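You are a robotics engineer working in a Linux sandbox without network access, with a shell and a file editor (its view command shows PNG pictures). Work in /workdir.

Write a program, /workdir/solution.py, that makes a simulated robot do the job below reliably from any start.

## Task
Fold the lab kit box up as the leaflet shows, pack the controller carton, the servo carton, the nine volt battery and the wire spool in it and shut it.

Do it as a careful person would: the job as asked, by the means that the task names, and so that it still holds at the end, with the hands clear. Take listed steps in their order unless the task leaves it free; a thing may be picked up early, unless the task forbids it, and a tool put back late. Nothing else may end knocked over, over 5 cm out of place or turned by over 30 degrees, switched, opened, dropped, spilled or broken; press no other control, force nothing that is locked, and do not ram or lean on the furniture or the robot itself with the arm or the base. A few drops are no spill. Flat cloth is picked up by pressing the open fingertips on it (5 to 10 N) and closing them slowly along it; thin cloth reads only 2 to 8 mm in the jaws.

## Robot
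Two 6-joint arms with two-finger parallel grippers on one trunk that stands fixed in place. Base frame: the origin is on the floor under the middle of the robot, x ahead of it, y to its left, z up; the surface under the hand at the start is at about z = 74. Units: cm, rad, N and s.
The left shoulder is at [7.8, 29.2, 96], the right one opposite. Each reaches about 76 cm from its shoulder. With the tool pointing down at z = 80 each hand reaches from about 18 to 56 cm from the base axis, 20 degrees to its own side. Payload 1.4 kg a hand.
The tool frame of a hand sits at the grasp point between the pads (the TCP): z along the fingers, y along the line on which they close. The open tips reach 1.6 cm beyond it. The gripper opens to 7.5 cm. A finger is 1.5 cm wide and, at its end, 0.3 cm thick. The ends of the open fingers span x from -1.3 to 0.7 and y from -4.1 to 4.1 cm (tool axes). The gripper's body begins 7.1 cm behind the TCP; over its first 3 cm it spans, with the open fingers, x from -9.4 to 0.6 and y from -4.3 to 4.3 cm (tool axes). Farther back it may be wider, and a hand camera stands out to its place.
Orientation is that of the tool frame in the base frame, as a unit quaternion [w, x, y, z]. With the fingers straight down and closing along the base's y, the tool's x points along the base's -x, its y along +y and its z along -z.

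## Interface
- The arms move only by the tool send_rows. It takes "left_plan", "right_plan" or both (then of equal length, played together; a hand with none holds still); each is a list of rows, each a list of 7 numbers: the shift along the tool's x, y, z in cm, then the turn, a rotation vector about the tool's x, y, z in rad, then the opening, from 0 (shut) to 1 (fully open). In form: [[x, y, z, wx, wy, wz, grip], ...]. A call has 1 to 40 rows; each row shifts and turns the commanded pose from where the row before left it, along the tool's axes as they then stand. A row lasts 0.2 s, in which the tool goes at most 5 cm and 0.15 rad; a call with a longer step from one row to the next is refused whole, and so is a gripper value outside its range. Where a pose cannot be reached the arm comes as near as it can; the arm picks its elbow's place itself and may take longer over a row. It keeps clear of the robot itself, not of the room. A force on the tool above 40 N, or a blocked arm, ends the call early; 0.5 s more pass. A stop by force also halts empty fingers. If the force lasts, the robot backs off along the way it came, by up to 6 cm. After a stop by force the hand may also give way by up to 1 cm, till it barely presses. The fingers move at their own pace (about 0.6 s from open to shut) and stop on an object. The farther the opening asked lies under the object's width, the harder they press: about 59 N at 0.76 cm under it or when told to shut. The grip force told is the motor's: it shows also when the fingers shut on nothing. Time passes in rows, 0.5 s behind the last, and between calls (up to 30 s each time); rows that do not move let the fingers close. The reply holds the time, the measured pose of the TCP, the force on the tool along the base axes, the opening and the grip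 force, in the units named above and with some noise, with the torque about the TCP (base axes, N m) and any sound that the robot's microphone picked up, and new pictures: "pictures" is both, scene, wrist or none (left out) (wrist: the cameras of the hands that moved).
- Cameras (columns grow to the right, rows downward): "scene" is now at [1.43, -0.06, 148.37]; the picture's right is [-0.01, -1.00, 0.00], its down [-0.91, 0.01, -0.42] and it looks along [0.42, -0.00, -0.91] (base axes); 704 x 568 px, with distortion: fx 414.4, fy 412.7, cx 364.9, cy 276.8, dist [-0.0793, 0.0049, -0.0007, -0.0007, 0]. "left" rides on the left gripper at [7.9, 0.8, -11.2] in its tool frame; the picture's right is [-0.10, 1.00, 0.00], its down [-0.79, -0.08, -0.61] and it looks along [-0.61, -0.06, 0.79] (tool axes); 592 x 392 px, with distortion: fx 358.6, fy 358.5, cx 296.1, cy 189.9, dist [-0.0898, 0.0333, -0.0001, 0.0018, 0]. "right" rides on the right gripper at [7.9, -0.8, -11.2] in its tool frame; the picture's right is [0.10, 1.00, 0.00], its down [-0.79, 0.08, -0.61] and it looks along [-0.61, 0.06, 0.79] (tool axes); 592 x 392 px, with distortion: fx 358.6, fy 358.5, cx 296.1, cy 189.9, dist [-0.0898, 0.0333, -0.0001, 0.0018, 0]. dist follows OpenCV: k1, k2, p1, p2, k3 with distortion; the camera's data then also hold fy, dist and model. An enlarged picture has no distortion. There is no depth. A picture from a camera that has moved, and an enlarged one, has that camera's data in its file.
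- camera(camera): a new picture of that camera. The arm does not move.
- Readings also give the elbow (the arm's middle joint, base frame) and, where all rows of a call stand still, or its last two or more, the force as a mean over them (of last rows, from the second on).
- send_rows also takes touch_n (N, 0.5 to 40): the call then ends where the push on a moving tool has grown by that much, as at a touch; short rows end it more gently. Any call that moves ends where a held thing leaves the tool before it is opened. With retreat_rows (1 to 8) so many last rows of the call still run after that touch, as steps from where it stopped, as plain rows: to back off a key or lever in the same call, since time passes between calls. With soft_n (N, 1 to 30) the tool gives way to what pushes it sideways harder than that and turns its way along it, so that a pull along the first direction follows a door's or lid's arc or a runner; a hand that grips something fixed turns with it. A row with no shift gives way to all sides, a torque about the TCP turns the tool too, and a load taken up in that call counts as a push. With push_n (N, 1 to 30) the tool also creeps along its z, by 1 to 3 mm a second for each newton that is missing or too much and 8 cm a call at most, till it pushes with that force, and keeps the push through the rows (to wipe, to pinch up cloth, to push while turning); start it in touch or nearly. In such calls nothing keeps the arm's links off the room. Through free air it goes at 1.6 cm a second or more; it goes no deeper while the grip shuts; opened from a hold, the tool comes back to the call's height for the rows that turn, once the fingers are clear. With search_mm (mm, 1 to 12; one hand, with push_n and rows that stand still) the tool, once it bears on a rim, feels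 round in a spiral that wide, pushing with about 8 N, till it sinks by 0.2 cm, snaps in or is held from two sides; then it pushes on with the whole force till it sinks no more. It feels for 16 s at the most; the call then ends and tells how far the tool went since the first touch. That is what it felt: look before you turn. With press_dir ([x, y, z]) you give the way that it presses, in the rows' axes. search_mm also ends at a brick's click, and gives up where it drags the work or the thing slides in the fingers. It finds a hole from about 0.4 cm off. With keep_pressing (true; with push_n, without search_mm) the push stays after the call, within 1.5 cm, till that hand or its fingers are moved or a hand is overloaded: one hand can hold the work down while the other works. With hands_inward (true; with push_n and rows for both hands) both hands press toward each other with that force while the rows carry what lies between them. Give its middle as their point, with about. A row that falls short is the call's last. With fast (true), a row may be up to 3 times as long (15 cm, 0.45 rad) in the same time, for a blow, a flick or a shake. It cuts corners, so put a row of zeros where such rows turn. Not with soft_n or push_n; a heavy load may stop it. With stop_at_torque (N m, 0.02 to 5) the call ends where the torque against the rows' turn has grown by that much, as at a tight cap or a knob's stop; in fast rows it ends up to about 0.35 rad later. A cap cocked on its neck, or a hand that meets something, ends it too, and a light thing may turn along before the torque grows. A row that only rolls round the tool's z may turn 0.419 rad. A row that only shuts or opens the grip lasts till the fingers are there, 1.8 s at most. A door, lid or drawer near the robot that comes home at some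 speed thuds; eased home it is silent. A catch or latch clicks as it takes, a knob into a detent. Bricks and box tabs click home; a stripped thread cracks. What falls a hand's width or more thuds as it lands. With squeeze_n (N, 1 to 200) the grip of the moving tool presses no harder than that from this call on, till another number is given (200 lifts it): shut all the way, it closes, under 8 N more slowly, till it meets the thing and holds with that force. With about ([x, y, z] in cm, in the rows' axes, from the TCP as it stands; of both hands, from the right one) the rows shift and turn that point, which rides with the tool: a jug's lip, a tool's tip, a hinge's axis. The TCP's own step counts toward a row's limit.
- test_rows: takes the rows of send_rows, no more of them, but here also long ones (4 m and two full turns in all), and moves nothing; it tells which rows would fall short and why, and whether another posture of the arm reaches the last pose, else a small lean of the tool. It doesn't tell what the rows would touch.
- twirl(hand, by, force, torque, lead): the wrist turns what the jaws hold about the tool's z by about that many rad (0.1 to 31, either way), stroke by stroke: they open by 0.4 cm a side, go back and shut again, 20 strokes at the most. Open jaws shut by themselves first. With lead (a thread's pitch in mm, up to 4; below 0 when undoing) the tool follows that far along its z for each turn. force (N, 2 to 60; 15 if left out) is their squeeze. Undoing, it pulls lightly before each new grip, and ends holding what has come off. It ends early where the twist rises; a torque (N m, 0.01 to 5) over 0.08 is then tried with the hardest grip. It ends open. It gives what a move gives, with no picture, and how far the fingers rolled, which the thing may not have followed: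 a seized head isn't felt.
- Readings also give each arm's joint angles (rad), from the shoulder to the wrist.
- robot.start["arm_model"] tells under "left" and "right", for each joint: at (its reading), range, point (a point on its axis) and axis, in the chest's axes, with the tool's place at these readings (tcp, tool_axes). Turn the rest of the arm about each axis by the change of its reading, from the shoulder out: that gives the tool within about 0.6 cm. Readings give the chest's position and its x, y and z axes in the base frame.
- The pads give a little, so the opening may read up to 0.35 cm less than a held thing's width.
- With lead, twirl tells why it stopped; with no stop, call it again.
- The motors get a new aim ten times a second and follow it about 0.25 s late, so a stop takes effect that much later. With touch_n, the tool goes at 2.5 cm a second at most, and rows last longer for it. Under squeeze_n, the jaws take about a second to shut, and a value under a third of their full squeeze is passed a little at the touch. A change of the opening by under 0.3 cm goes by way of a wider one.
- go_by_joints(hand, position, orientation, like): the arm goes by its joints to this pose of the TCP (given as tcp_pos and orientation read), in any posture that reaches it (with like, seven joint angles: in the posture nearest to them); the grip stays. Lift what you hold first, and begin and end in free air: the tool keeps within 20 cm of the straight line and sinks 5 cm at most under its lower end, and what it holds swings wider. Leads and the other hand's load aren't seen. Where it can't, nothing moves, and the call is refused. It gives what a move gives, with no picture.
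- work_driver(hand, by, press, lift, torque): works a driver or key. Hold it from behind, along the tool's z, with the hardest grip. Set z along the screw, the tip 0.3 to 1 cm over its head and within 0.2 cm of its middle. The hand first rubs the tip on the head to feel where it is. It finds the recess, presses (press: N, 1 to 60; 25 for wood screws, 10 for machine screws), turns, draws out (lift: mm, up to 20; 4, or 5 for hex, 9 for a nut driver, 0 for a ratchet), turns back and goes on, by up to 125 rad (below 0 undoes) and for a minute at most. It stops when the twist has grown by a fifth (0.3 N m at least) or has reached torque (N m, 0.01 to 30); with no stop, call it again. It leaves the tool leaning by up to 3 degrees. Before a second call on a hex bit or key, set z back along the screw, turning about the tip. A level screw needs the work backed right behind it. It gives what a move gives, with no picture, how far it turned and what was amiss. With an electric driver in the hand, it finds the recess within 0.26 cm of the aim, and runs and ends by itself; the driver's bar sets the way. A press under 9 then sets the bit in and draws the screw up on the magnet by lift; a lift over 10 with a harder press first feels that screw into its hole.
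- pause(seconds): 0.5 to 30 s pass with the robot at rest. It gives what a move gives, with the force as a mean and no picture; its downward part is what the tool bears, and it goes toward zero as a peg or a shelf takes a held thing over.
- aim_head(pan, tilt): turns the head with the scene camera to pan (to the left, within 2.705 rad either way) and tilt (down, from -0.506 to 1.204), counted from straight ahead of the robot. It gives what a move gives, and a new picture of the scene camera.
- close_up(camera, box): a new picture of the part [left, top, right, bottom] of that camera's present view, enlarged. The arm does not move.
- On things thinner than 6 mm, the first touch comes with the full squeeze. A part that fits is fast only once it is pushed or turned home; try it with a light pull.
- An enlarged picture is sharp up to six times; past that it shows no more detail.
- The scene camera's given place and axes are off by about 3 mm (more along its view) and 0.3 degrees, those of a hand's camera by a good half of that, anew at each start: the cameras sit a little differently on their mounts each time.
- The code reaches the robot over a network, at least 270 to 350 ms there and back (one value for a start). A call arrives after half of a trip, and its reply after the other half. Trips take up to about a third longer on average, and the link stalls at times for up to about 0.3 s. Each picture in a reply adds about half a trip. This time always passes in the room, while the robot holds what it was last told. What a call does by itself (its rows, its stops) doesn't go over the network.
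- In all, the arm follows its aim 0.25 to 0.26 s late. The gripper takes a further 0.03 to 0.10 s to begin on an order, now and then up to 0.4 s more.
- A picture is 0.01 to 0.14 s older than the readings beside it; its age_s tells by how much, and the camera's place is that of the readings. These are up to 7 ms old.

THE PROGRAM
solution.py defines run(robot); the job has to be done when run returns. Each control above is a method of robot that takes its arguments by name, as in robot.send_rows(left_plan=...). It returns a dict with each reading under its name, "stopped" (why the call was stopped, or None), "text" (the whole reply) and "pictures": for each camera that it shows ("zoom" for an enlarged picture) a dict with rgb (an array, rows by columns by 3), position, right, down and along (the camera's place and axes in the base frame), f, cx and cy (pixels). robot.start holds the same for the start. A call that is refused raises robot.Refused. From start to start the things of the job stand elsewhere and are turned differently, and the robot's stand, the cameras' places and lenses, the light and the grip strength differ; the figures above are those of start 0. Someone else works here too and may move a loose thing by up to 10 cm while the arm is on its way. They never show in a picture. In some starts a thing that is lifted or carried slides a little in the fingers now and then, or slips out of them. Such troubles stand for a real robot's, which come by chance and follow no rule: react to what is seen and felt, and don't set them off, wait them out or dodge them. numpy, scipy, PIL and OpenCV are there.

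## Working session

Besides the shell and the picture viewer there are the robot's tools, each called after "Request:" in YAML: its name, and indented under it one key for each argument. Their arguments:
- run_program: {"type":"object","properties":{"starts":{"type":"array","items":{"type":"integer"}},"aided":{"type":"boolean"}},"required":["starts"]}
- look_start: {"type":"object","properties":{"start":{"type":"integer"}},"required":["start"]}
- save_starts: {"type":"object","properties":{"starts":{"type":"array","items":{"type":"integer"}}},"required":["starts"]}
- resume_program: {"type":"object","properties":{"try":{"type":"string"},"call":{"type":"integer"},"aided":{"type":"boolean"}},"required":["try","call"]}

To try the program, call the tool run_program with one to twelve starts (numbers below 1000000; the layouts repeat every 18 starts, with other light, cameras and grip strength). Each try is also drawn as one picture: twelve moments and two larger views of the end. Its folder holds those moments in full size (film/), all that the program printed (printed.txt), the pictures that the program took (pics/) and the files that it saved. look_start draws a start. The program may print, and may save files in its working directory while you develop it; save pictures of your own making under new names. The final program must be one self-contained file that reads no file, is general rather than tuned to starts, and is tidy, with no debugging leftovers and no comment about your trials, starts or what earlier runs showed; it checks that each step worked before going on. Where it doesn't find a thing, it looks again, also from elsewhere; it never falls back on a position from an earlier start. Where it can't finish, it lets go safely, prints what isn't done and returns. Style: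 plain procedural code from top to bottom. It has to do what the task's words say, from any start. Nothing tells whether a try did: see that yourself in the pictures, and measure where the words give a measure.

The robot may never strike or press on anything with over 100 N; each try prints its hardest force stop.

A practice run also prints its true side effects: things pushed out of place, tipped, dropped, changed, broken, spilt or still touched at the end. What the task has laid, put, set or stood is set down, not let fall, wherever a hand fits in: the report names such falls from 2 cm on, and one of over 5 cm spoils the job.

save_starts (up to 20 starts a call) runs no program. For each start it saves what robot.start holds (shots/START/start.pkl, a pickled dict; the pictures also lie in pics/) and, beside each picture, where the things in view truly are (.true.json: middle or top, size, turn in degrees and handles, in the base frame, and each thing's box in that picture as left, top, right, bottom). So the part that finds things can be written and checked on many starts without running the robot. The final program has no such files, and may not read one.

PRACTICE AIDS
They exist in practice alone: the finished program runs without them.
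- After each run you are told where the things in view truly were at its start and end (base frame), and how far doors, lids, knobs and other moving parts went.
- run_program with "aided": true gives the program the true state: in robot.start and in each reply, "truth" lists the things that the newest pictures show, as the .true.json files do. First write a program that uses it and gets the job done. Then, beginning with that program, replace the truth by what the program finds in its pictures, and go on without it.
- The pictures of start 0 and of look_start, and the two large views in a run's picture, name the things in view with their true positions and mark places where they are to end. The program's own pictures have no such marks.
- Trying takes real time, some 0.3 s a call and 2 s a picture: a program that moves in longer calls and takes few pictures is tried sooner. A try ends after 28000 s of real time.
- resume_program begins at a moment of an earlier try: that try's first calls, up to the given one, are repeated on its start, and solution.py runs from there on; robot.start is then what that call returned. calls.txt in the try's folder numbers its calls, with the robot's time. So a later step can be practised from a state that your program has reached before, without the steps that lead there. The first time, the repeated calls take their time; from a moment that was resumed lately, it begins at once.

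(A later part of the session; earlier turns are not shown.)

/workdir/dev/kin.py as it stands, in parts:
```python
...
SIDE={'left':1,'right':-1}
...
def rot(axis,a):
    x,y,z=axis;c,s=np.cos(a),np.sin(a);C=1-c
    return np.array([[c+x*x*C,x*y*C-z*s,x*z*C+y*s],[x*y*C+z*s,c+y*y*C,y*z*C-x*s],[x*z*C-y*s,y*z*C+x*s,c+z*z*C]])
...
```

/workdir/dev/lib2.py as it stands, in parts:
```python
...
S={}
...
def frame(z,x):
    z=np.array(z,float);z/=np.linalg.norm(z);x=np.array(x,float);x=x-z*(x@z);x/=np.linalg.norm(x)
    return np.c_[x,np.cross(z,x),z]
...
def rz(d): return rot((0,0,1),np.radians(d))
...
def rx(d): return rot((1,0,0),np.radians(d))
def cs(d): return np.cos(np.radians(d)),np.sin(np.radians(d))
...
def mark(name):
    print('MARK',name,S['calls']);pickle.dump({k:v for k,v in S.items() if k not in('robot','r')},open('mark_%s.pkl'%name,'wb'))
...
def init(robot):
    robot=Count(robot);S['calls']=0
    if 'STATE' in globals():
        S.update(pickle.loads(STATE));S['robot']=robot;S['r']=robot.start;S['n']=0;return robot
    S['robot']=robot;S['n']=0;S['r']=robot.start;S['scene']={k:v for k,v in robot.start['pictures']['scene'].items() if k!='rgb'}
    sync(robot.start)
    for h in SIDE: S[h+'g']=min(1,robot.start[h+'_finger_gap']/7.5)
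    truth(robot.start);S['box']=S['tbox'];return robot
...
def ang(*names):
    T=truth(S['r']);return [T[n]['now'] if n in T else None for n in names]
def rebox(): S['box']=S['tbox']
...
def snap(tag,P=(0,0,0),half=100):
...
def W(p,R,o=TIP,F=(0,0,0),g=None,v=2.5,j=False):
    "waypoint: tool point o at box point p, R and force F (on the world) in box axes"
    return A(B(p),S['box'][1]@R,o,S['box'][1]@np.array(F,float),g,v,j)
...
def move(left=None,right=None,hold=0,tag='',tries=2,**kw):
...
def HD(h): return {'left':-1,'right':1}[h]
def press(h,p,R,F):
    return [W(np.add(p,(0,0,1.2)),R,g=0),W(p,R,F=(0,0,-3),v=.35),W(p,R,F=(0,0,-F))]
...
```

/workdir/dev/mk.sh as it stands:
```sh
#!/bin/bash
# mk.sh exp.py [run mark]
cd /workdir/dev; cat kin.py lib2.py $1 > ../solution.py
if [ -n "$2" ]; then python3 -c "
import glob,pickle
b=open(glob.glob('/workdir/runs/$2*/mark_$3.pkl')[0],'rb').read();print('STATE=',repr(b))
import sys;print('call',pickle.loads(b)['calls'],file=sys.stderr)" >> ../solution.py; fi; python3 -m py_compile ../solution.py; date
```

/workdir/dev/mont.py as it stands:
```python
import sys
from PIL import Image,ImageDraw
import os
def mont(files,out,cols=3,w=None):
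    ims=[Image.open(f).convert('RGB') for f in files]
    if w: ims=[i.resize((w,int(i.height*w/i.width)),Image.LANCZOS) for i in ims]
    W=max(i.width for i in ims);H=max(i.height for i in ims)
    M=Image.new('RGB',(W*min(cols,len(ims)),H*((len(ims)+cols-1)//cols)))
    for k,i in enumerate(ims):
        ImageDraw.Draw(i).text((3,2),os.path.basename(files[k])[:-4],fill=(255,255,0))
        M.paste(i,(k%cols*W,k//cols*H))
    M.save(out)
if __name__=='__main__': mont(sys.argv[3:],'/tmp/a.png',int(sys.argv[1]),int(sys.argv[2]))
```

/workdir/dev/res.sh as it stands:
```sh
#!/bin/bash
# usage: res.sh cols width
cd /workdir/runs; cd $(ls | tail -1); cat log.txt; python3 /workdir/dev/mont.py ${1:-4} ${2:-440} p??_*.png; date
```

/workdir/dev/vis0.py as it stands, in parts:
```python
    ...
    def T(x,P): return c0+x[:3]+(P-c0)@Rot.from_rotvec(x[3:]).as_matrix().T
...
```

View /tmp/a.png

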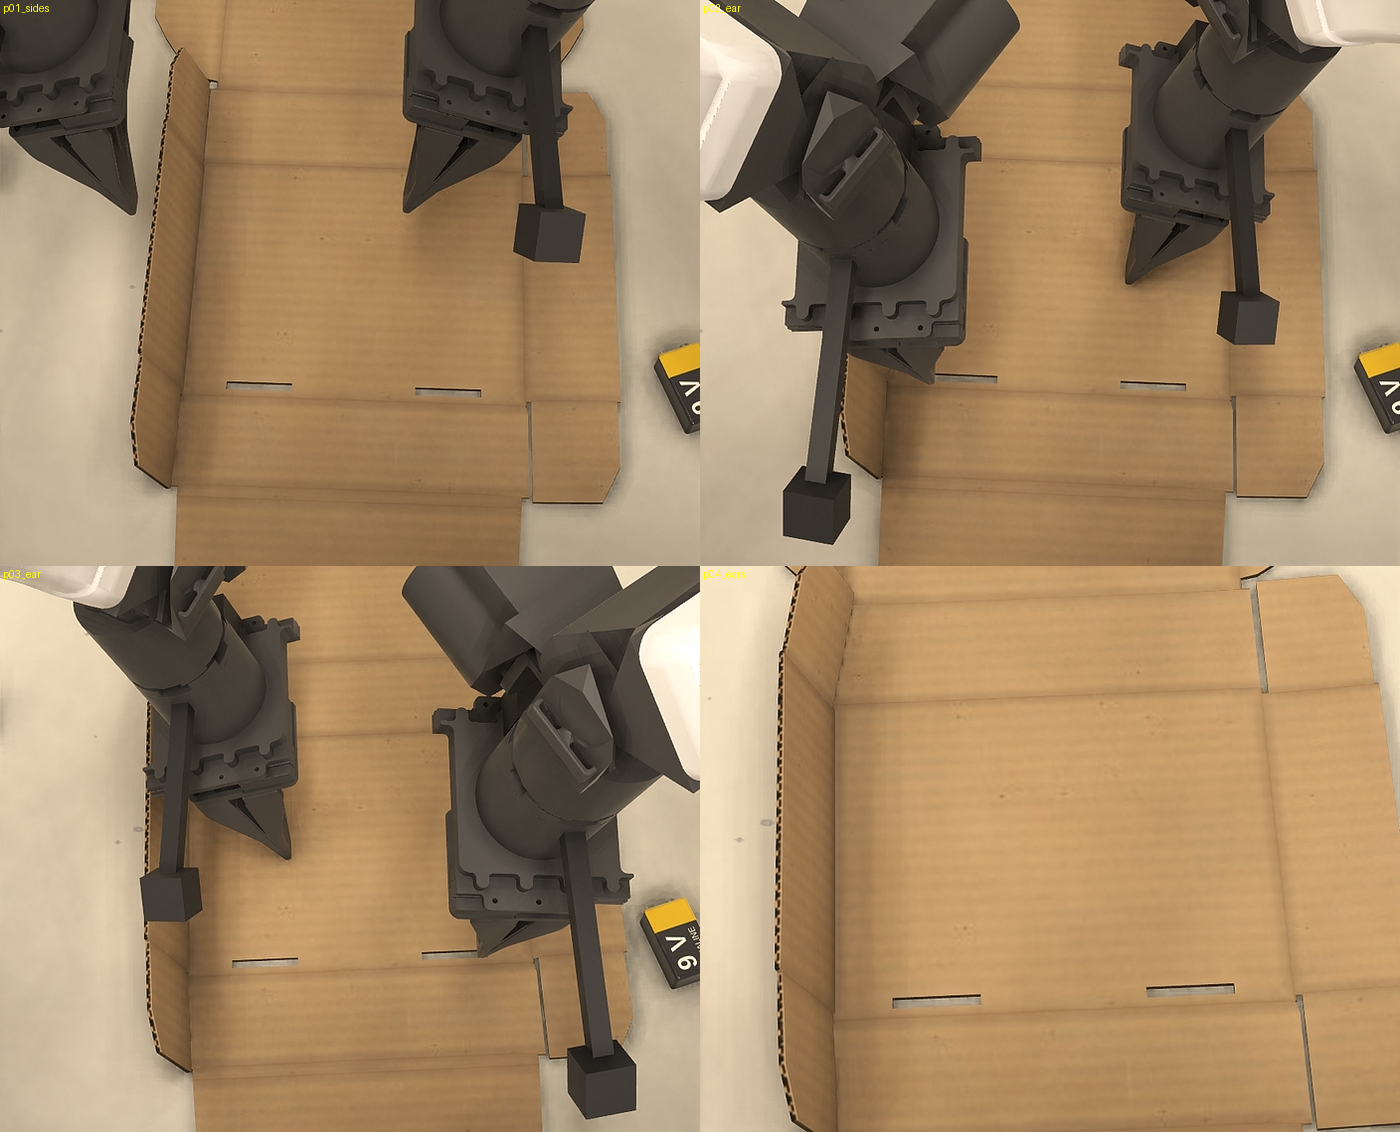

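```bash
cd /workdir/dev; cat > st1.py <<'EOF'
Z=np.array([0,0,1.])
def lean(d,t):
    "turn that leans the hand's body by t degrees toward the level direction d"
    return rot(np.cross(Z,np.array(d,float)/np.linalg.norm(d)),np.radians(t))
def hold_down(o,p,R,F=20):
    move(**{o:[W(np.add(p,(0,0,8)),R,g=0)]+press(o,p,R,F)})
def let_up(o,p,R,z=9):
    return [W(p,R),W(np.add(p,(0,0,z)),R)]
def fold_flat(h,c,d,L,R0,o,hp,HR,over,k=1.,Fo=3.5,wait=30,tag=''):
    c=np.array(c,float);d=np.array(d,float);off=(.6*np.sign(np.round(-R0[2,0],2)),.25*np.sign(-R0[:,1]@d),1.6)
    def P(r,z,t,Fr=0,Fz=0,v=.5): return W(c+r*d+z*Z,lean(d,t)@R0,off,k*(-Fr*d+Fz*Z),g=0,v=v)
    def arc(a,r,t,Fr,Ft,v=.4):
        x,n=cs(a);return P(r*x-.14*n,r*n+.14-.14*x,t,Fr*x+Ft*n,-Fr*n+Ft*x,v)
    move(**{h:[P(L+1.2,7,5,v=3),P(L+1.2,1.2,5,v=2),P(L+1.2,0,5,0,-2,.35),P(L,0,5,6,-3,.4)]},tag=tag+' in')
    move(**{h:[arc(0,L,5,13,-2),arc(3,L,5,13,1.5,.3),arc(15,L,5,13,4.5,.3),arc(26,L,5,13,5,.3),arc(40,L,5,12,5,.3)],o:[W(hp,HR,F=5*k*d-22*Z)]},hold=3,tag=tag+' lift')
    move(**{h:[arc(28,L+.3,5,0,0,1),P(L+1.3,1.2,10,v=1),P(L+1.1,.1,10,0,-1)],o:W(hp,HR,F=3*k*d-20*Z)},tag=tag+' out')
    move(**{h:[P(L-.2,.1,10,3,0,.5),arc(8,L-.3,15,7,2.5),arc(22,L-.4,25,7,4),P(L*.52,L*.47,25,6,0),arc(80,L-1.1,25,0,3.5,.6)]},tag=tag+' up')
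    move(**{h:[arc(a,L-1.1,t,0,3.5,.7) for a,t in ((100,25),(120,20),(135,15)) if a<over]+[arc(over,L-1.1,10,0,Fo,.7)],o:W(hp,HR,F=-12*Z)},hold=wait,tag=tag+' over')
    move(**{h:[arc(a,L-1.1,t,0,0,1.2) for a,t in ((125,15),(100,20),(70,20)) if a<over]+[P(2,8,20,v=2)]},tag=tag+' rel')
def support(R,t,h=1.):
    "point of the shut fingers, h above their end, that leads along t"
    b=R.T@t;k=np.tanh(4*b)
    return np.array([k[0]*(.65 if b[0]>0 else .6+.35*h),k[1]*(.25+.18*h),1.6-h])
def ear(h,s,e,over,tag,wait=15):
    c=np.array([9.65*s,7.31*e,0])
    def arc(a,F,dz=0,r=4.5,v=1):
        x,n=cs(a);t=np.array([-s*x,-e*n,0])
        R=lean((s,0,0),np.interp(a,(20,100),(28,3)))@rx(30 if e<0 else 6)@D
        return W(c+r*np.array([-s*n,e*x,0])-.14*t+(np.interp(a,(20,90),(1.3,2.2))+dz)*Z,R,support(R,t,0),F*t,g=0,v=v)
    move(**{h:[arc(-25,0,6,v=3),arc(-25,0,v=2)]+[arc(a,1.5) for a in (0,25,50)]},tag=tag+' 50')
    move(**{h:[arc(a,1.3) for a in (75,100,over)]},hold=wait,tag=tag)
    move(**{h:[arc(a,0,v=1.5) for a in (90,55)]+[arc(55,0,6,v=2)]},tag=tag+' rel')
def side_grip(t,v=0,z=3.):
    return {h:(np.array([9.65*HD(h),v,z]),rx(t)@D) for h in SIDE}
def take(G):
    move(**{h:[W(p+5*Z+(.3*HD(h),0,0),R,g=.4),W(p+(.3*HD(h),0,0),R,v=1.2),W(p,R,g=0)] for h,(p,R) in G.items()},hold=4,tag='take')
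def drop(G):
    move(**{h:[W(p,R,g=.35)]*4+[W(p+6*Z,R)] for h,(p,R) in G.items()},tag='drop');rebox()
def carry(c,yaw):
    G=side_grip(12,2);take(G)
    up=lambda z,v:{h:W(p+z*Z,R,v=v) for h,(p,R) in G.items()}
    move(**up(3,1));S['box']=(np.array([*c,74.]),rz(yaw));move(**up(3,1.5),tag='carry');move(**up(.6,1));move(**up(0,.3));drop(G)
def pitch(G,a,F=2):
    c=np.array([0,-7.7*np.sign(a),0]);return {h:W(c+rx(a)@(p-c),rx(a)@R,F=(0,0,-F),v=.7) for h,(p,R) in G.items()}
RF=frame([0,0,-1],[1,0,0])
def front(h='right',o='left'):
    HR=lean((-1,0,0),22)@D;hp=np.array((-4,2.5,.28));hold_down(o,hp,HR,22)
    def P(v,z,t,F=(0,0),g=0,sp=.8): return W((2,v,z),lean((0,-1,0),t)@lean((1,0,0),18)@RF,(0,-3.75*g-.1,1.6),(0,*F),g=g,v=sp)
    def a1(a,F): x,n=cs(a);return P(-7.65-9.5*x,.14+9.5*n,45,(F*n,F*x))
    def a2(a,F,t,g,r=4.2): x,n=cs(a);return P(-7.3+r*n-.5*x*(a<90),5.5+r*x,t,(F*x,-F*n),g,.6)
    move(**{h:[P(-22,9,30,sp=3)]});move(**{h:[P(-21,1.5,45,sp=2),P(-20,.8,45),P(-17.3,.8,45,(1,1))]},tag='under')
    move(**{h:[a1(a,2.5) for a in (15,30,45)]},tag='45');snap('f45')
    move(**{h:[a1(a,2.5) for a in (60,75,88)]},tag='90');snap('f90')
    move(**{h:[a2(20,6,40,0),a2(45,6,30,0)]},tag='r45')
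    move(**{h:[a2(70,5,15,0),a2(90,4.5,5,0)]},tag='r90');snap('r90');mark('r90')
    move(**{h:[a2(90,4.5,5,.2),a2(90,4.5,5,.4),a2(90,4.5,5,.6),a2(90,4.5,5,.75),a2(110,4,0,.7),a2(130,4,0,.58)]},tag='r130');snap('r130')
    move(**{h:[a2(145,3,0,.46),a2(160,2,0,.33)]},tag='r160')
    move(**{h:[a2(170,0,0,.22),P(-6.85,1.4,0,g=.15),P(-6.85,1.4,0,g=.07)]},hold=4,tag='home')
    move(**{h:[P(-6.2,1.4,0,g=.3)]*3+[P(-6.2,8,0,g=.3,sp=2)]},tag='free')
    move(**{o:let_up(o,hp,HR)});rebox()
EOF
cat st1.py - > e11.py <<'EOF'
def run(robot):
    robot=init(robot)
    for s,h,o in ((1,'right','left'),(-1,'left','right')):
        HR=lean((-s,0,0),22)@D;hp=np.array((-2.5*s,0,.28))
        move(**{o:W(hp+9*Z,HR,g=0),h:W((16*s,0,9),D,g=0)});hold_down(o,hp,HR)
        fold_flat(h,(9.65*s,0,0),(s,0,0),5.3,D,o,hp,HR,148,Fo=4 if s>0 else 7,wait=40,tag=h)
        move(**{o:let_up(o,hp,HR)});rebox()
    snap('sides');mark('sides')
    if min(ang('ls','rs'))<65: return
    carry((36,0),-90);mark('carried')
    for s,h,o in ((-1,'left','right'),(1,'right','left')):
        HR=lean((-s,0,0),20)@D;hp=np.array((-3.5*s,0,.28))
        move(**{o:W(hp+9*Z,HR,g=0),h:W((12*s,0,9),D,g=0)});hold_down(o,hp,HR,15)
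        ear(h,s,-1,120,h[0]+'fe');ear(h,s,1,120,h[0]+'be')
        move(**{o:let_up(o,hp,HR)});rebox()
    snap('ears',(0,0,0),75);mark('ears')
    if min(ang('lfe','rfe'))<45: return
    G=side_grip(0,-2);take(G)
    for a in (12,24,36): move(**pitch(G,a),tag='pitch',hold=8*(a>30))
    move(**pitch(G,18,0));move(**pitch(G,0,0));drop(G);snap('pitched');mark('pitched')
EOF
./mk.sh e11.py 016 flat
```

```text
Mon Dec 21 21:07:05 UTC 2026call 5
```

Request:
resume_program:
  try: "016_start17"
  call: 5
  aided: true

```text
start 17: the program ran to its end; ended at 161 s after 46 calls; force stops 0; side effects: none; picture: runs/022_start17/film.png
truly, at the start (base frame, cm): lab kit box middle [42.3, 5.2, 74.1], turned -85.0 degrees; controller carton middle [34.1, 37.4, 75.0], turned 147.0 degrees; lab kit box inside top [42.5, 5.3, 74.3], turned -85.0 degrees; servo carton middle [45.9, 29.2, 75.0], turned 92.0 degrees; nine volt battery middle [34.3, -15.4, 74.8], turned 24.0 degrees; wire spool middle [43.7, -24.8, 75.0], turned -83.0 degrees; lab kit box right front ear middle [33.2, -7.9, 74.1], turned to -0.0 degrees (shut 90.0, open 0.0); lab kit box right side middle [43.4, -7.0, 74.1], turned to 0.0 degrees (shut 90.0, open 0.0); lab kit box front wall middle [32.0, 4.3, 74.1], turned to -0.0 degrees (shut 90.0, open 0.0); lab kit box wall top middle [29.0, 4.0, 74.1], turned to -0.0 degrees (shut 90.0, open 0.0); lab kit box inner wall middle [26.1, 3.8, 74.1], turned to -0.0 degrees (shut 90.0, open 0.0); lab kit box right back ear middle [53.6, -6.1, 74.1], turned to 0.0 degrees (shut 90.0, open 0.0); lab kit box left front ear middle [31.0, 16.6, 74.1], turned to -0.0 degrees (shut 90.0, open 0.0); lab kit box back wall middle [52.6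, 6.2, 74.1], turned to -0.0 degrees (shut 90.0, open 0.0); lab kit box left side middle [41.2, 17.5, 74.1], turned to 0.0 degrees (shut 90.0, open 0.0); lab kit box right lid wing middle [63.7, -4.1, 74.1], turned to 0.0 degrees (shut 90.0, open 0.0)
truly, at the end (base frame, cm): lab kit box middle [36.1, 0.0, 74.1], turned -90.0 degrees; controller carton middle [34.1, 37.4, 75.0], turned 147.0 degrees; lab kit box inside top [36.2, 0.0, 74.3], turned -90.0 degrees; servo carton middle [45.9, 29.2, 75.0], turned 92.0 degrees; nine volt battery middle [34.3, -15.4, 74.8], turned 24.0 degrees; wire spool middle [43.7, -24.8, 75.0], turned -83.0 degrees; lab kit box right back ear middle [46.4, -10.0, 76.8], turned to -0.9 degrees (shut 90.0, open 0.0); lab kit box left side middle [36.0, 10.0, 76.8], turned to 83.0 degrees (shut 90.0, open 0.0); lab kit box right side middle [36.1, -10.1, 76.8], turned to 81.1 degrees (shut 90.0, open 0.0); lab kit box left front ear middle [25.8, 10.0, 76.8], turned to -0.6 degrees (shut 90.0, open 0.0); lab kit box left back ear middle [46.3, 10.1, 76.8], turned to -0.6 degrees (shut 90.0, open 0.0); lab kit box right lid wing middle [56.6, -11.1, 74.2], turned to 0.1 degrees (shut 90.0, open 0.0); lab kit box back wall middle [46.4, 0.1, 74.2], turned to 0.1 degrees (shut 90.0, open 0.0); lab kit box front wall middle [25.7, 0.0, 74.2], turned to 0.1 degrees (shut 90.0, open 0.0); lab kit box lid middle [56.2, 0.1, 74.2], turned to -0.1 degrees (shut 90.0, open 0.0); lab kit box right front ear middle [25.9, -10.1, 76.8], turned to -0.9 degrees (shut 90.0, open 0.0)
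truly, parts that move: lab kit box right front ear turns from 90 (shut) to 0 (open) degrees: -0 at the start, -5.8 to -0 on the way, -0.9 at the end; lab kit box right side turns from 90 (shut) to 0 (open) degrees: 0 at the start, 0 to 137.4 on the way, 81.1 at the end; lab kit box front wall turns from 90 (shut) to 0 (open) degrees: -0 at the start, -0 to 0.1 on the way, 0.1 at the end; lab kit box wall top turns from 90 (shut) to 0 (open) degrees: -0 at the start, -0 to -0 on the way, 0 at the end; lab kit box inner wall turns from 90 (shut) to 0 (open) degrees: -0 at the start, -0 to -0 on the way, 0 at the end; lab kit box right back ear turns from 90 (shut) to 0 (open) degrees: 0 at the start, -5.7 to 0.1 on the way, -0.9 at the end; lab kit box left front ear turns from 90 (shut) to 0 (open) degrees: -0 at the start, -11.7 to -0 on the way, -0.6 at the end; lab kit box back wall turns from 90 (shut) to 0 (open) degrees: -0 at the start, -1.3 to 0.1 on the way, 0.1 at the end
```

```bash
cd /workdir/dev; ./res.sh 3 500
```

```text
right in r (14.5,-0.2,0.0) e(-0.4,-0.2,0.0) F(8,-3,5) g0.0 | (39.9,3.8,74.1) -88  
right lift l (-2.8,-0.4,-0.1) e(-0.3,-0.4,-0.4) F(-6,-2,24) g0.0 r (6.6,-0.1,3.9) e(-7.0,-0.1,0.5) F(1,-2,-2) g0.0 | (39.9,3.8,74.1) -88  rs 7.0
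right out l (-2.8,-0.4,-0.1) e(-0.3,-0.4,-0.4) F(-4,-2,22) g0.0 r (16.0,0.0,0.0) e(-0.0,0.0,-0.1) F(1,-0,3) g0.0 | (39.9,3.8,74.1) -88  rs 7.0
right up r (10.7,-0.1,4.8) e(0.4,-0.1,0.6) F(4,-1,1) g0.0 | (39.9,3.8,74.1) -88  rs 75.1
right over l (-2.9,-0.3,0.0) e(-0.4,-0.3,-0.3) F(-2,-2,12) g0.0 r (6.3,-0.0,3.1) e(0.3,-0.0,0.6) F(5,-4,5) g0.0 | (39.9,3.8,74.1) -88  rs 137.4 rfe -5.8 rbe -5.7
right rel r (11.6,-0.1,7.9) e(-0.1,-0.1,-0.1) F(0,-1,-3) g0.0 | (39.9,3.8,74.1) -88  rs 81.2 rfe -1.0 rbe -0.9
left in l (-14.6,0.1,-0.1) e(0.3,0.1,-0.1) F(-8,-1,6) g0.0 | (39.9,3.8,74.1) -88  rs 81.2 rfe -0.9 rbe -0.9
left lift l (-6.9,0.6,4.2) e(6.7,0.6,0.8) F(0,-1,-1) g0.0 r (2.7,-0.6,0.0) e(0.2,-0.6,-0.2) F(5,-0,25) g0.0 | (39.9,3.8,74.1) -88  rs 81.2 ls 6.5 rfe -0.9 rbe -0.9
left out l (-16.0,0.1,-0.1) e(0.1,0.1,-0.2) F(-1,0,4) g0.0 r (2.7,-0.6,0.1) e(0.2,-0.6,-0.2) F(3,1,24) g0.0 | (39.9,3.8,74.1) -88  ls 6.5 rs 81.2 rfe -0.9 rbe -0.9
left up l (-10.7,0.4,4.8) e(-0.5,0.4,0.5) F(-6,1,1) g0.0 | (39.9,3.8,74.1) -88  ls 76.0 rs 81.2 rfe -0.9 rbe -0.9
left over l (-6.2,0.3,2.8) e(-0.1,0.3,0.3) F(-5,-2,8) g0.0 r (2.8,-0.5,0.2) e(0.3,-0.5,-0.1) F(-0,-0,12) g0.0 | (39.9,3.8,74.1) -88  ls 140.3 rs 81.1 lbe -11.6 lfe -11.7 rfe -0.9 rbe -0.9
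left rel l (-11.8,0.1,7.9) e(-0.1,0.1,-0.1) F(1,0,-2) g0.0 | (39.9,3.8,74.1) -88  rs 81.1 ls 82.9 rfe -0.9 lbe -0.7 lfe -0.7 rbe -0.9
  [1 sides] t=88 (39.9,3.8,74.1) -88  ls 82.9 rs 81.1 lbe -0.7 lfe -0.7 rbe -0.9 rfe -0.9
MARK sides 26
take l (-9.7,2.0,3.1) e(-0.0,-0.0,0.1) F(-3,-3,1) g0.2 r (9.5,2.0,3.3) e(-0.2,-0.0,0.3) F(4,-4,2) g0.2 | (39.9,3.9,74.2) -88  ls 90.1 rs 89.5 lbe -0.7 rbe -0.9 rfe -0.9
carry l (-9.6,2.0,5.9) e(0.0,0.0,-0.1) F(2,2,-0) g0.2 r (9.8,2.0,5.9) e(0.1,-0.0,-0.1) F(-3,6,-1) g0.2 | (36.0,0.0,76.9) -90  ls 89.4 rs 90.4 lbe -0.7 rbe -0.9 rfe -0.9 bw -1.3
drop l (-9.7,2.2,9.0) e(-0.0,0.2,-0.0) F(-0,-0,-2) g2.6 r (9.8,2.2,8.9) e(0.2,0.2,-0.1) F(0,-1,-2) g2.6 | (36.1,0.0,74.1) -90  rs 81.2 ls 82.9 lbe -0.7 rbe -0.9 rfe -0.9
MARK carried 32
   >> lfe 50 left hand out of reach, approached as far as the arm can: row 7 (row 7: the arm would meet the robot's body; short by 2.3 cm and 0.017 rad)
lfe 50 l (-11.9,-10.0,7.7) e(-5.6,0.3,6.0) F(-1,3,-0) g0.0 | (36.1,0.0,74.1) -90  rs 81.2 rfe -0.9 rbe -0.9 ls 82.9
lfe l (-12.3,-5.4,7.5) e(-6.6,-0.2,5.3) F(-1,-2,1) g0.0 | (36.1,0.0,74.1) -90  rs 81.2 ls 82.9 rfe -0.9 rbe -0.9
lfe rel l (-13.5,-10.7,13.2) e(-7.5,-0.7,5.4) F(1,-1,-2) g0.0 | (36.1,0.0,74.1) -90  rs 81.2 rfe -0.9 rbe -0.9 ls 82.9
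lbe 50 l (-12.2,8.6,6.8) e(-5.9,-1.7,5.1) F(0,0,-2) g0.0 | (36.1,0.0,74.1) -90  rs 81.2 ls 82.9 rfe -0.9 rbe -0.9
lbe l (-12.7,3.4,7.2) e(-7.0,-1.8,5.0) F(1,4,0) g0.0 | (36.1,0.0,74.1) -90  rs 81.2 ls 82.9 rfe -0.9 rbe -0.9
lbe rel l (-13.5,9.3,12.5) e(-7.5,-0.7,4.8) F(-1,-4,-2) g0.0 | (36.1,0.0,74.1) -90  rs 81.2 rfe -0.9 rbe -0.9 ls 82.9
   >> rfe 50 right hand out of reach, approached as far as the arm can: row 7 (row 7: the arm would meet the robot's body; short by 2.1 cm and 0.017 rad)
rfe 50 r (11.7,-10.0,7.7) e(5.4,0.4,6.0) F(0,2,0) g0.0 | (36.1,0.0,74.1) -90  ls 83.1 rfe -0.9 rs 81.1 rbe -0.9
rfe r (12.6,-5.4,7.3) e(6.9,-0.2,5.1) F(2,-3,1) g0.0 | (36.1,0.0,74.1) -90  ls 83.0 rfe -0.9 rs 81.1 rbe -0.9
rfe rel r (13.4,-10.4,13.0) e(7.3,-0.4,5.3) F(-1,-1,-3) g0.0 | (36.1,0.0,74.1) -90  ls 83.0 rfe -0.9 rs 81.1
rbe 50 r (12.2,9.1,7.1) e(5.9,-1.2,5.4) F(0,3,-1) g0.0 | (36.1,0.0,74.1) -90  ls 83.0 rbe -0.9 rs 81.1
rbe r (12.8,3.5,7.0) e(7.1,-1.7,4.8) F(0,4,-1) g0.0 | (36.1,0.0,74.1) -90  ls 83.0 rs 81.1 rbe -0.9 rfe -0.9
rbe rel r (13.6,9.3,12.6) e(7.5,-0.7,4.9) F(-1,-4,-2) g0.0 | (36.1,0.0,74.1) -90  ls 83.0 rbe -0.9 rs 81.1
  [2 ears] t=160 (36.1,0.0,74.1) -90  rbe -0.9 ls 83.0 rs 81.1 rfe -0.9
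MARK ears 51
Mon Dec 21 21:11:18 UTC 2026
```

View /tmp/a.png

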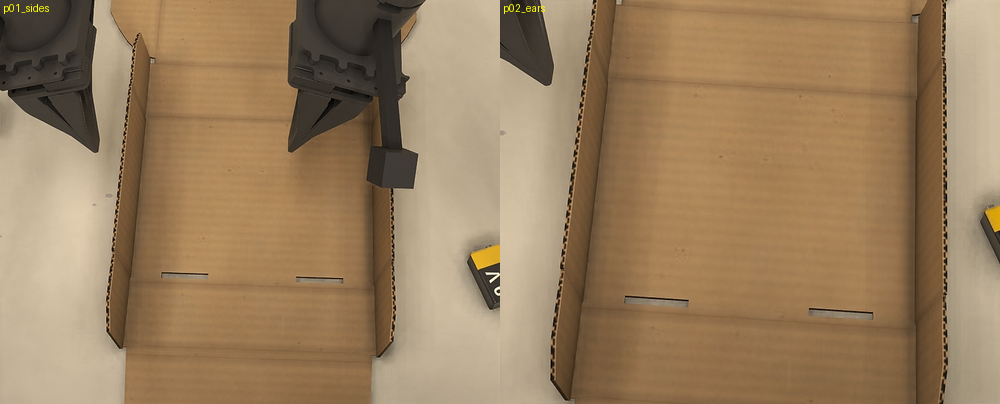

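```bash
cd /workdir; ls; ls dev runs; cat dev/kin.py; cat dev/lib2.py
```

```text
__pycache__
dev
pics
runs
shots
solution.py
start0
dev:
cal0.py
e1.py
e10.py
e11.py
e2.py
e3.py
e4.py
e5.py
e6.py
e7.py
e8.py
e9.py
kin.py
kin0.py
lib0.py
lib1.py
lib2.py
mk.sh
mont.py
res.sh
st1.py
vis0.py

runs:
002_start17
003_start17
004_start17
005_start17
006_start17
007_start17
008_start17
009_start1
009_start17
010_start17
011_start17
012_start17
013_start17
014_start17
015_start1
015_start17
016_start17
017_start17
018_start17
019_start17
020_start17
021_start17
022_start17
import numpy as np
from scipy.spatial.transform import Rotation as Rot
SIDE={'left':1,'right':-1}
LIM=np.array([[-2.58,3.02],[-1.536,2.06],[0.035,3.054],[-1.536,1.536],[0.035,3.107],[-2.06,2.06]])
def rot(axis,a):
    x,y,z=axis;c,s=np.cos(a),np.sin(a);C=1-c
    return np.array([[c+x*x*C,x*y*C-z*s,x*z*C+y*s],[x*y*C+z*s,c+y*y*C,y*z*C-x*s],[x*z*C-y*s,y*z*C+x*s,c+z*z*C]])
def fk(h,q):
    "points base, shoulder, elbow, j4, wrist, tcp; tool axes; joint axes"
    s=SIDE[h];b=np.array([6,30.*s,96]);R=rot((0,0,-s),q[0]);n=R[:,1].copy()
    sh=b+R@[2,0,0];R=R@rot((0,1,0),q[1]);el=sh+R@[0,0,26.4]
    R=R@rot((0,1,0),q[2]-np.pi/2);j4=el+R@[24.5,0,6]
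    R=R@rot((0,1,0),q[3]-np.pi/2);w=j4+R@[0,0,-7.4];a5=s*R[:,0]
    R=R@rot((s,0,0),q[4]-np.pi/2);a6=s*R[:,2];R=R@rot((0,0,s),q[5])
    R=R@np.diag([-1.,1,-1])
    return np.array([b,sh,el,j4,w,w+R@[4.4,0,16.63]]),R,np.array([[0,0,-s],n,n,n,a5,a6])
def ik(h,p,R):
    "joint angles and margin to the nearest joint limit (rad)"
    s=SIDE[h];w=p-R@[4.4,0,16.63]-[6,30.*s,96]
    yaw=np.arctan2(w[1],w[0]);M=rot((0,0,1),-yaw)@R@np.diag([-1.,1,-1])
    pitch=np.arctan2(M[0,2],M[2,2]);b=np.arcsin(np.clip(-M[1,2],-1,1));roll=np.arctan2(M[1,0],M[1,1])
    r=np.hypot(w[0],w[1])-2+7.4*np.sin(pitch);z=w[2]+7.4*np.cos(pitch)
    d=np.hypot(r,z);L=np.hypot(24.5,6)
    c=(d*d-26.4**2-L*L)/(2*26.4*L);bend=np.arccos(np.clip(c,-1,1))
    q2=np.arctan2(r,z)-np.arctan2(L*np.sin(bend),26.4+L*np.cos(bend))
    q3=bend-np.arctan2(24.5,6)+np.pi/2
    q=np.array([-s*yaw,q2,q3,pitch-q2-q3+np.pi*1.5-np.pi/2,np.pi/2+s*b,s*roll])
    m=min((q-LIM[:,0]).min(),(LIM[:,1]-q).min(),bend-0.25)
    return q,(m if abs(c)<1 else -0.25-(abs(c)-1))
import time, pickle
from PIL import Image
np.set_printoptions(precision=2,suppress=True,linewidth=200)
S={}
LOG=open('log.txt','w')
def print(*a):
    LOG.write(' '.join(str(x) for x in a)+'\n');LOG.flush()
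OFF={'left':np.radians([-0.05,0.44,-0.49,0.36,-0.26,-3.56]),'right':np.radians([0.4,-0.83,1.44,-1.41,1.01,1.23])}
def raw(r,h):
    return np.array(r[h+'_tcp_pos'],float), Rot.from_quat(r[h+'_orientation'],scalar_first=True).as_matrix()
def rd(r,h):
    P,R,_=fk(h,ik(h,*raw(r,h))[0]+OFF[h]);return P[-1],R
def frame(z,x):
    z=np.array(z,float);z/=np.linalg.norm(z);x=np.array(x,float);x=x-z*(x@z);x/=np.linalg.norm(x)
    return np.c_[x,np.cross(z,x),z]
DOWN=frame([0,0,-1],[-1,0,0])
def rz(d): return rot((0,0,1),np.radians(d))
def ry(d): return rot((0,1,0),np.radians(d))
def rx(d): return rot((1,0,0),np.radians(d))
def cs(d): return np.cos(np.radians(d)),np.sin(np.radians(d))
def proj(p,P):
    d=np.asarray(P,float)-p['position'];z=d@p['along'];x=d@p['right']/z;y=d@p['down']/z
    if 'dist' in p:
        k1,k2,p1,p2,k3=p['dist'];r2=x*x+y*y;k=1+k1*r2+k2*r2*r2
        x,y=x*k+2*p1*x*y+p2*(r2+2*x*x),y*k+p1*(r2+2*y*y)+2*p2*x*y
    return np.stack([p['f']*x+p['cx'],p.get('fy',p['f'])*y+p['cy']],-1)
class Count:
    def __init__(s,r): s.r=r;s.start=r.start;s.Refused=r.Refused
    def __getattr__(s,k):
        def f(**kw):
            S['calls']+=1;return getattr(s.r,k)(**kw)
        return f
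def mark(name):
    print('MARK',name,S['calls']);pickle.dump({k:v for k,v in S.items() if k not in('robot','r')},open('mark_%s.pkl'%name,'wb'))
def sync(r):
    for h in SIDE:
        S[h]=raw(r,h);S[h+'w']=dict(p=rd(r,h)[0],R=rd(r,h)[1],o=np.zeros(3),F=np.zeros(3));S[h+'s']=np.zeros(6)
def init(robot):
    robot=Count(robot);S['calls']=0
    if 'STATE' in globals():
        S.update(pickle.loads(STATE));S['robot']=robot;S['r']=robot.start;S['n']=0;return robot
    S['robot']=robot;S['n']=0;S['r']=robot.start;S['scene']={k:v for k,v in robot.start['pictures']['scene'].items() if k!='rgb'}
    sync(robot.start)
    for h in SIDE: S[h+'g']=min(1,robot.start[h+'_finger_gap']/7.5)
    truth(robot.start);S['box']=S['tbox'];return robot
def truth(r,tag=None):
    T={''.join(w[0] for w in t['name'].replace('lab kit box ','').split()):t for t in r.get('truth',[])}
    if 'lkb' in T:
        b=T['lkb'];S['tbox']=(np.array([*b['centre'][:2],74.0]),rz(b['yaw']))
        if tag: print(tag,fm(b['centre']),int(b['yaw']),b['tilt'] or '',' '.join('%s %s'%(n,t['now']) for n,t in T.items() if 'now' in t and abs(t['now'])>0.6))
    return T
def ang(*names):
    T=truth(S['r']);return [T[n]['now'] if n in T else None for n in names]
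def rebox(): S['box']=S['tbox']
def save(pic,name,r=None):
    Image.fromarray(pic['rgb']).save(name+'.png');pic=dict(pic)
    if r: pic['reply']={k:v for k,v in r.items() if k!='pictures'}
    pickle.dump(pic,open(name+'.pkl','wb'))
def snap(tag,P=(0,0,0),half=100):
    robot=S['robot'];S['n']+=1
    if isinstance(P,str):
        r=robot.camera(camera=P);pic=r['pictures'][P]
    else:
        c=proj(S['scene'],B(P))
        r=robot.close_up(camera='scene',box=[int(max(0,c[0]-half)),int(max(0,c[1]-half*.8)),int(min(704,c[0]+half)),int(min(568,c[1]+half*.8))]);pic=r['pictures']['zoom']
    pic['last']={k:v for k,v in S['r'].items() if k!='pictures'}
    save(pic,'p%02d_%s'%(S['n'],tag),r);truth(r,'  [%d %s] t=%.0f'%(S['n'],tag,S['r']['time_s']))
    return r
def B(p): return S['box'][0]+S['box'][1]@np.array(p,float)
def iB(p): return S['box'][1].T@(np.array(p,float)-S['box'][0])

KP=np.array([80,80,80,10,10,10.]);BAND=np.array([5,12,8.5,9,7,6])*1e-3;BIAS=np.array([0,0,-3.5,0,0,0])*1e-3
TIP=(0,0,1.6);FLEX=np.array([1,.6,.6,9,9,9])*1e-3
def A(p,R,o=TIP,F=(0,0,0),g=None,v=2.5,j=False):
    "waypoint in the base frame"
    return dict(p=np.array(p,float),R=R,o=np.array(o,float),F=np.array(F,float),g=g,v=v,j=j)
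def W(p,R,o=TIP,F=(0,0,0),g=None,v=2.5,j=False):
    "waypoint: tool point o at box point p, R and force F (on the world) in box axes"
    return A(B(p),S['box'][1]@R,o,S['box'][1]@np.array(F,float),g,v,j)
def jac(h,q,pt):
    P,R,Ax=fk(h,q);return np.cross(Ax,pt-P[[0,1,2,3,4,4]]).T/100
def qof(h,w): return ik(h,w['p']-w['R']@w['o'],w['R'])
def count(h,a,b):
    d=np.linalg.norm(a['p']+a['R']@(b['o']-a['o'])-b['p']);w=Rot.from_matrix(a['R'].T@b['R']).magnitude()
    if b.get('j'):
        qa,qb=qof(h,a)[0],qof(h,b)[0];P=[fk(h,qa+f*(qb-qa)) for f in np.linspace(0,1,9)]
        d=8*max(np.linalg.norm(x[0][-1]-y[0][-1]) for x,y in zip(P,P[1:]));w=8*max(Rot.from_matrix(x[1].T@y[1]).magnitude() for x,y in zip(P,P[1:]))
    return int(max(1,np.ceil(max(d/b.get('v',2.5),w/0.13,np.linalg.norm(b['F']-a['F'])/4)-1e-6)))
def move(left=None,right=None,hold=0,tag='',tries=2,**kw):
    robot=S['robot'];P={h:(v if isinstance(v,list) else [v]) for h,v in (('left',left),('right',right)) if v is not None}
    K=max(len(v) for v in P.values());rows={h:[] for h in P};seg=[];before={h:S[h+'w'] for h in SIDE};warn=set()
    for k in range(K):
        T={h:v[min(k,len(v)-1)] for h,v in P.items()}
        n=max(count(h,S[h+'w'],T[h]) for h in P);seg+=[k]*n
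        for h in P:
            a,b=S[h+'w'],T[h];o=b['o'];p0=a['p']+a['R']@(o-a['o']);w=Rot.from_matrix(a['R'].T@b['R']).as_rotvec();qa=qof(h,a)[0];ql=qa+FLEX*(jac(h,qa,a['p']).T@a['F']);qb=qof(h,b)[0]
            if b.get('g') is not None: S[h+'g']=b['g']
            for i in range(1,n+1):
                f=i/n;F=a['F']+f*(b['F']-a['F'])
                if b.get('j'): Pc,R,_=fk(h,qa+f*(qb-qa));p=Pc[-1]+R@o
                else: p=p0+f*(b['p']-p0);R=a['R']@Rot.from_rotvec(w*f).as_matrix()
                q,m=ik(h,p-R@o,R)
                tau=jac(h,q,p).T@F;q=q+FLEX*tau
                S[h+'s']=np.clip(S[h+'s']+(q-ql)/0.002,-1,1);ql=q
                qc=q-OFF[h]+BAND*S[h+'s']+BIAS+tau/KP
                Pc,Rc,_=fk(h,qc)
                if min(m,ik(h,Pc[-1],Rc)[1])<0 and (h,k) not in warn: print('UNREACH',h,tag,k,i,q,m);warn.add((h,k))
                cp,cR=S[h];wv=Rot.from_matrix(cR.T@Rc).as_rotvec();d=cR.T@(Pc[-1]-cp)
                sc=min(1,0.149/max(1e-9,np.linalg.norm(wv)),4.95/max(1e-9,np.linalg.norm(d)));wv*=sc;d*=sc
                rows[h].append([float(v) for v in (*d,*wv,S[h+'g'])]);S[h]=(cp+cR@d,cR@Rot.from_rotvec(wv).as_matrix())
            S[h+'w']=b
    for h in P: rows[h]+=[[0,0,0,0,0,0,S[h+'g']]]*hold
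    seg+=[K-1]*hold
    for i in range(0,len(seg),40):
        r=robot.send_rows(**{h+'_plan':rows[h][i:i+40] for h in P},**kw);S['r']=r
        for l in r['text'].split('\n'):
            if not any(l.startswith(w) for w in ('time_s','left_','right_','chest','head','left joints','right joints','stops so')): print('   >>',tag,l[:200])
        if 'now the measured one' in r['text']:
            sync(r)
            if tries==0: return r
            import re
            k=seg[min(len(seg)-1,i+int(re.search(r'in row (\d+)',r['text']).group(1))-1)]
            rest={h:dict(before[h],v=.5,j=False) for h in SIDE if h not in P}
            if rest: move(**rest,tries=0)
            return move(**{h:[dict(w,v=w.get('v',2.5)*.6) for w in v[min(k,len(v)-1):]] for h,v in P.items()},hold=hold,tag=tag,tries=tries-1,**kw)
    if tag:
        s=''
        for h in P:
            p,R=rd(r,h);w=S[h+'w'];s+=' %s %s e%s F%s g%.1f'%(h[0],fm(iB(p+R@w['o'])),fm(S['box'][1].T@(p+R@w['o']-w['p'])),fm(S['box'][1].T@r[h+'_wrist_force'],0),r[h+'_finger_gap'])
        truth(r,tag+s+' |')
    else: truth(r)
    return r
def here(h,o=TIP):
    p,R=rd(S['r'],h);return iB(p+R@np.array(o))
D=frame([0,0,-1],[0,-1,0])   # camera toward the box's front; tool y = -u
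def park(h): return A((26,42*SIDE[h],96),DOWN,v=4.5,j=True)
def HD(h): return {'left':-1,'right':1}[h]
def press(h,p,R,F):
    return [W(np.add(p,(0,0,1.2)),R,g=0),W(p,R,F=(0,0,-3),v=.35),W(p,R,F=(0,0,-F))]
def tipzoom(h,o,tag,half=49):
    s=SIDE[h];c=proj(dict(position=np.array([7.9,.8*s,-11.2]),right=np.array([-.1*s,1,0]),down=np.array([-.79,-.08*s,-.61]),along=np.array([-.61,-.06*s,.79]),f=358.6,cx=296,cy=190),o)
    r=S['robot'].close_up(camera=h,box=[int(c[0]-half),int(c[1]-half*.66),int(c[0]+half),int(c[1]+half*.66)]);S['n']+=1;save(r['pictures']['zoom'],'p%02d_%s'%(S['n'],tag),r)
def fm(v,n=1): return '('+','.join('%.*f'%(n,x) for x in v)+')'
```

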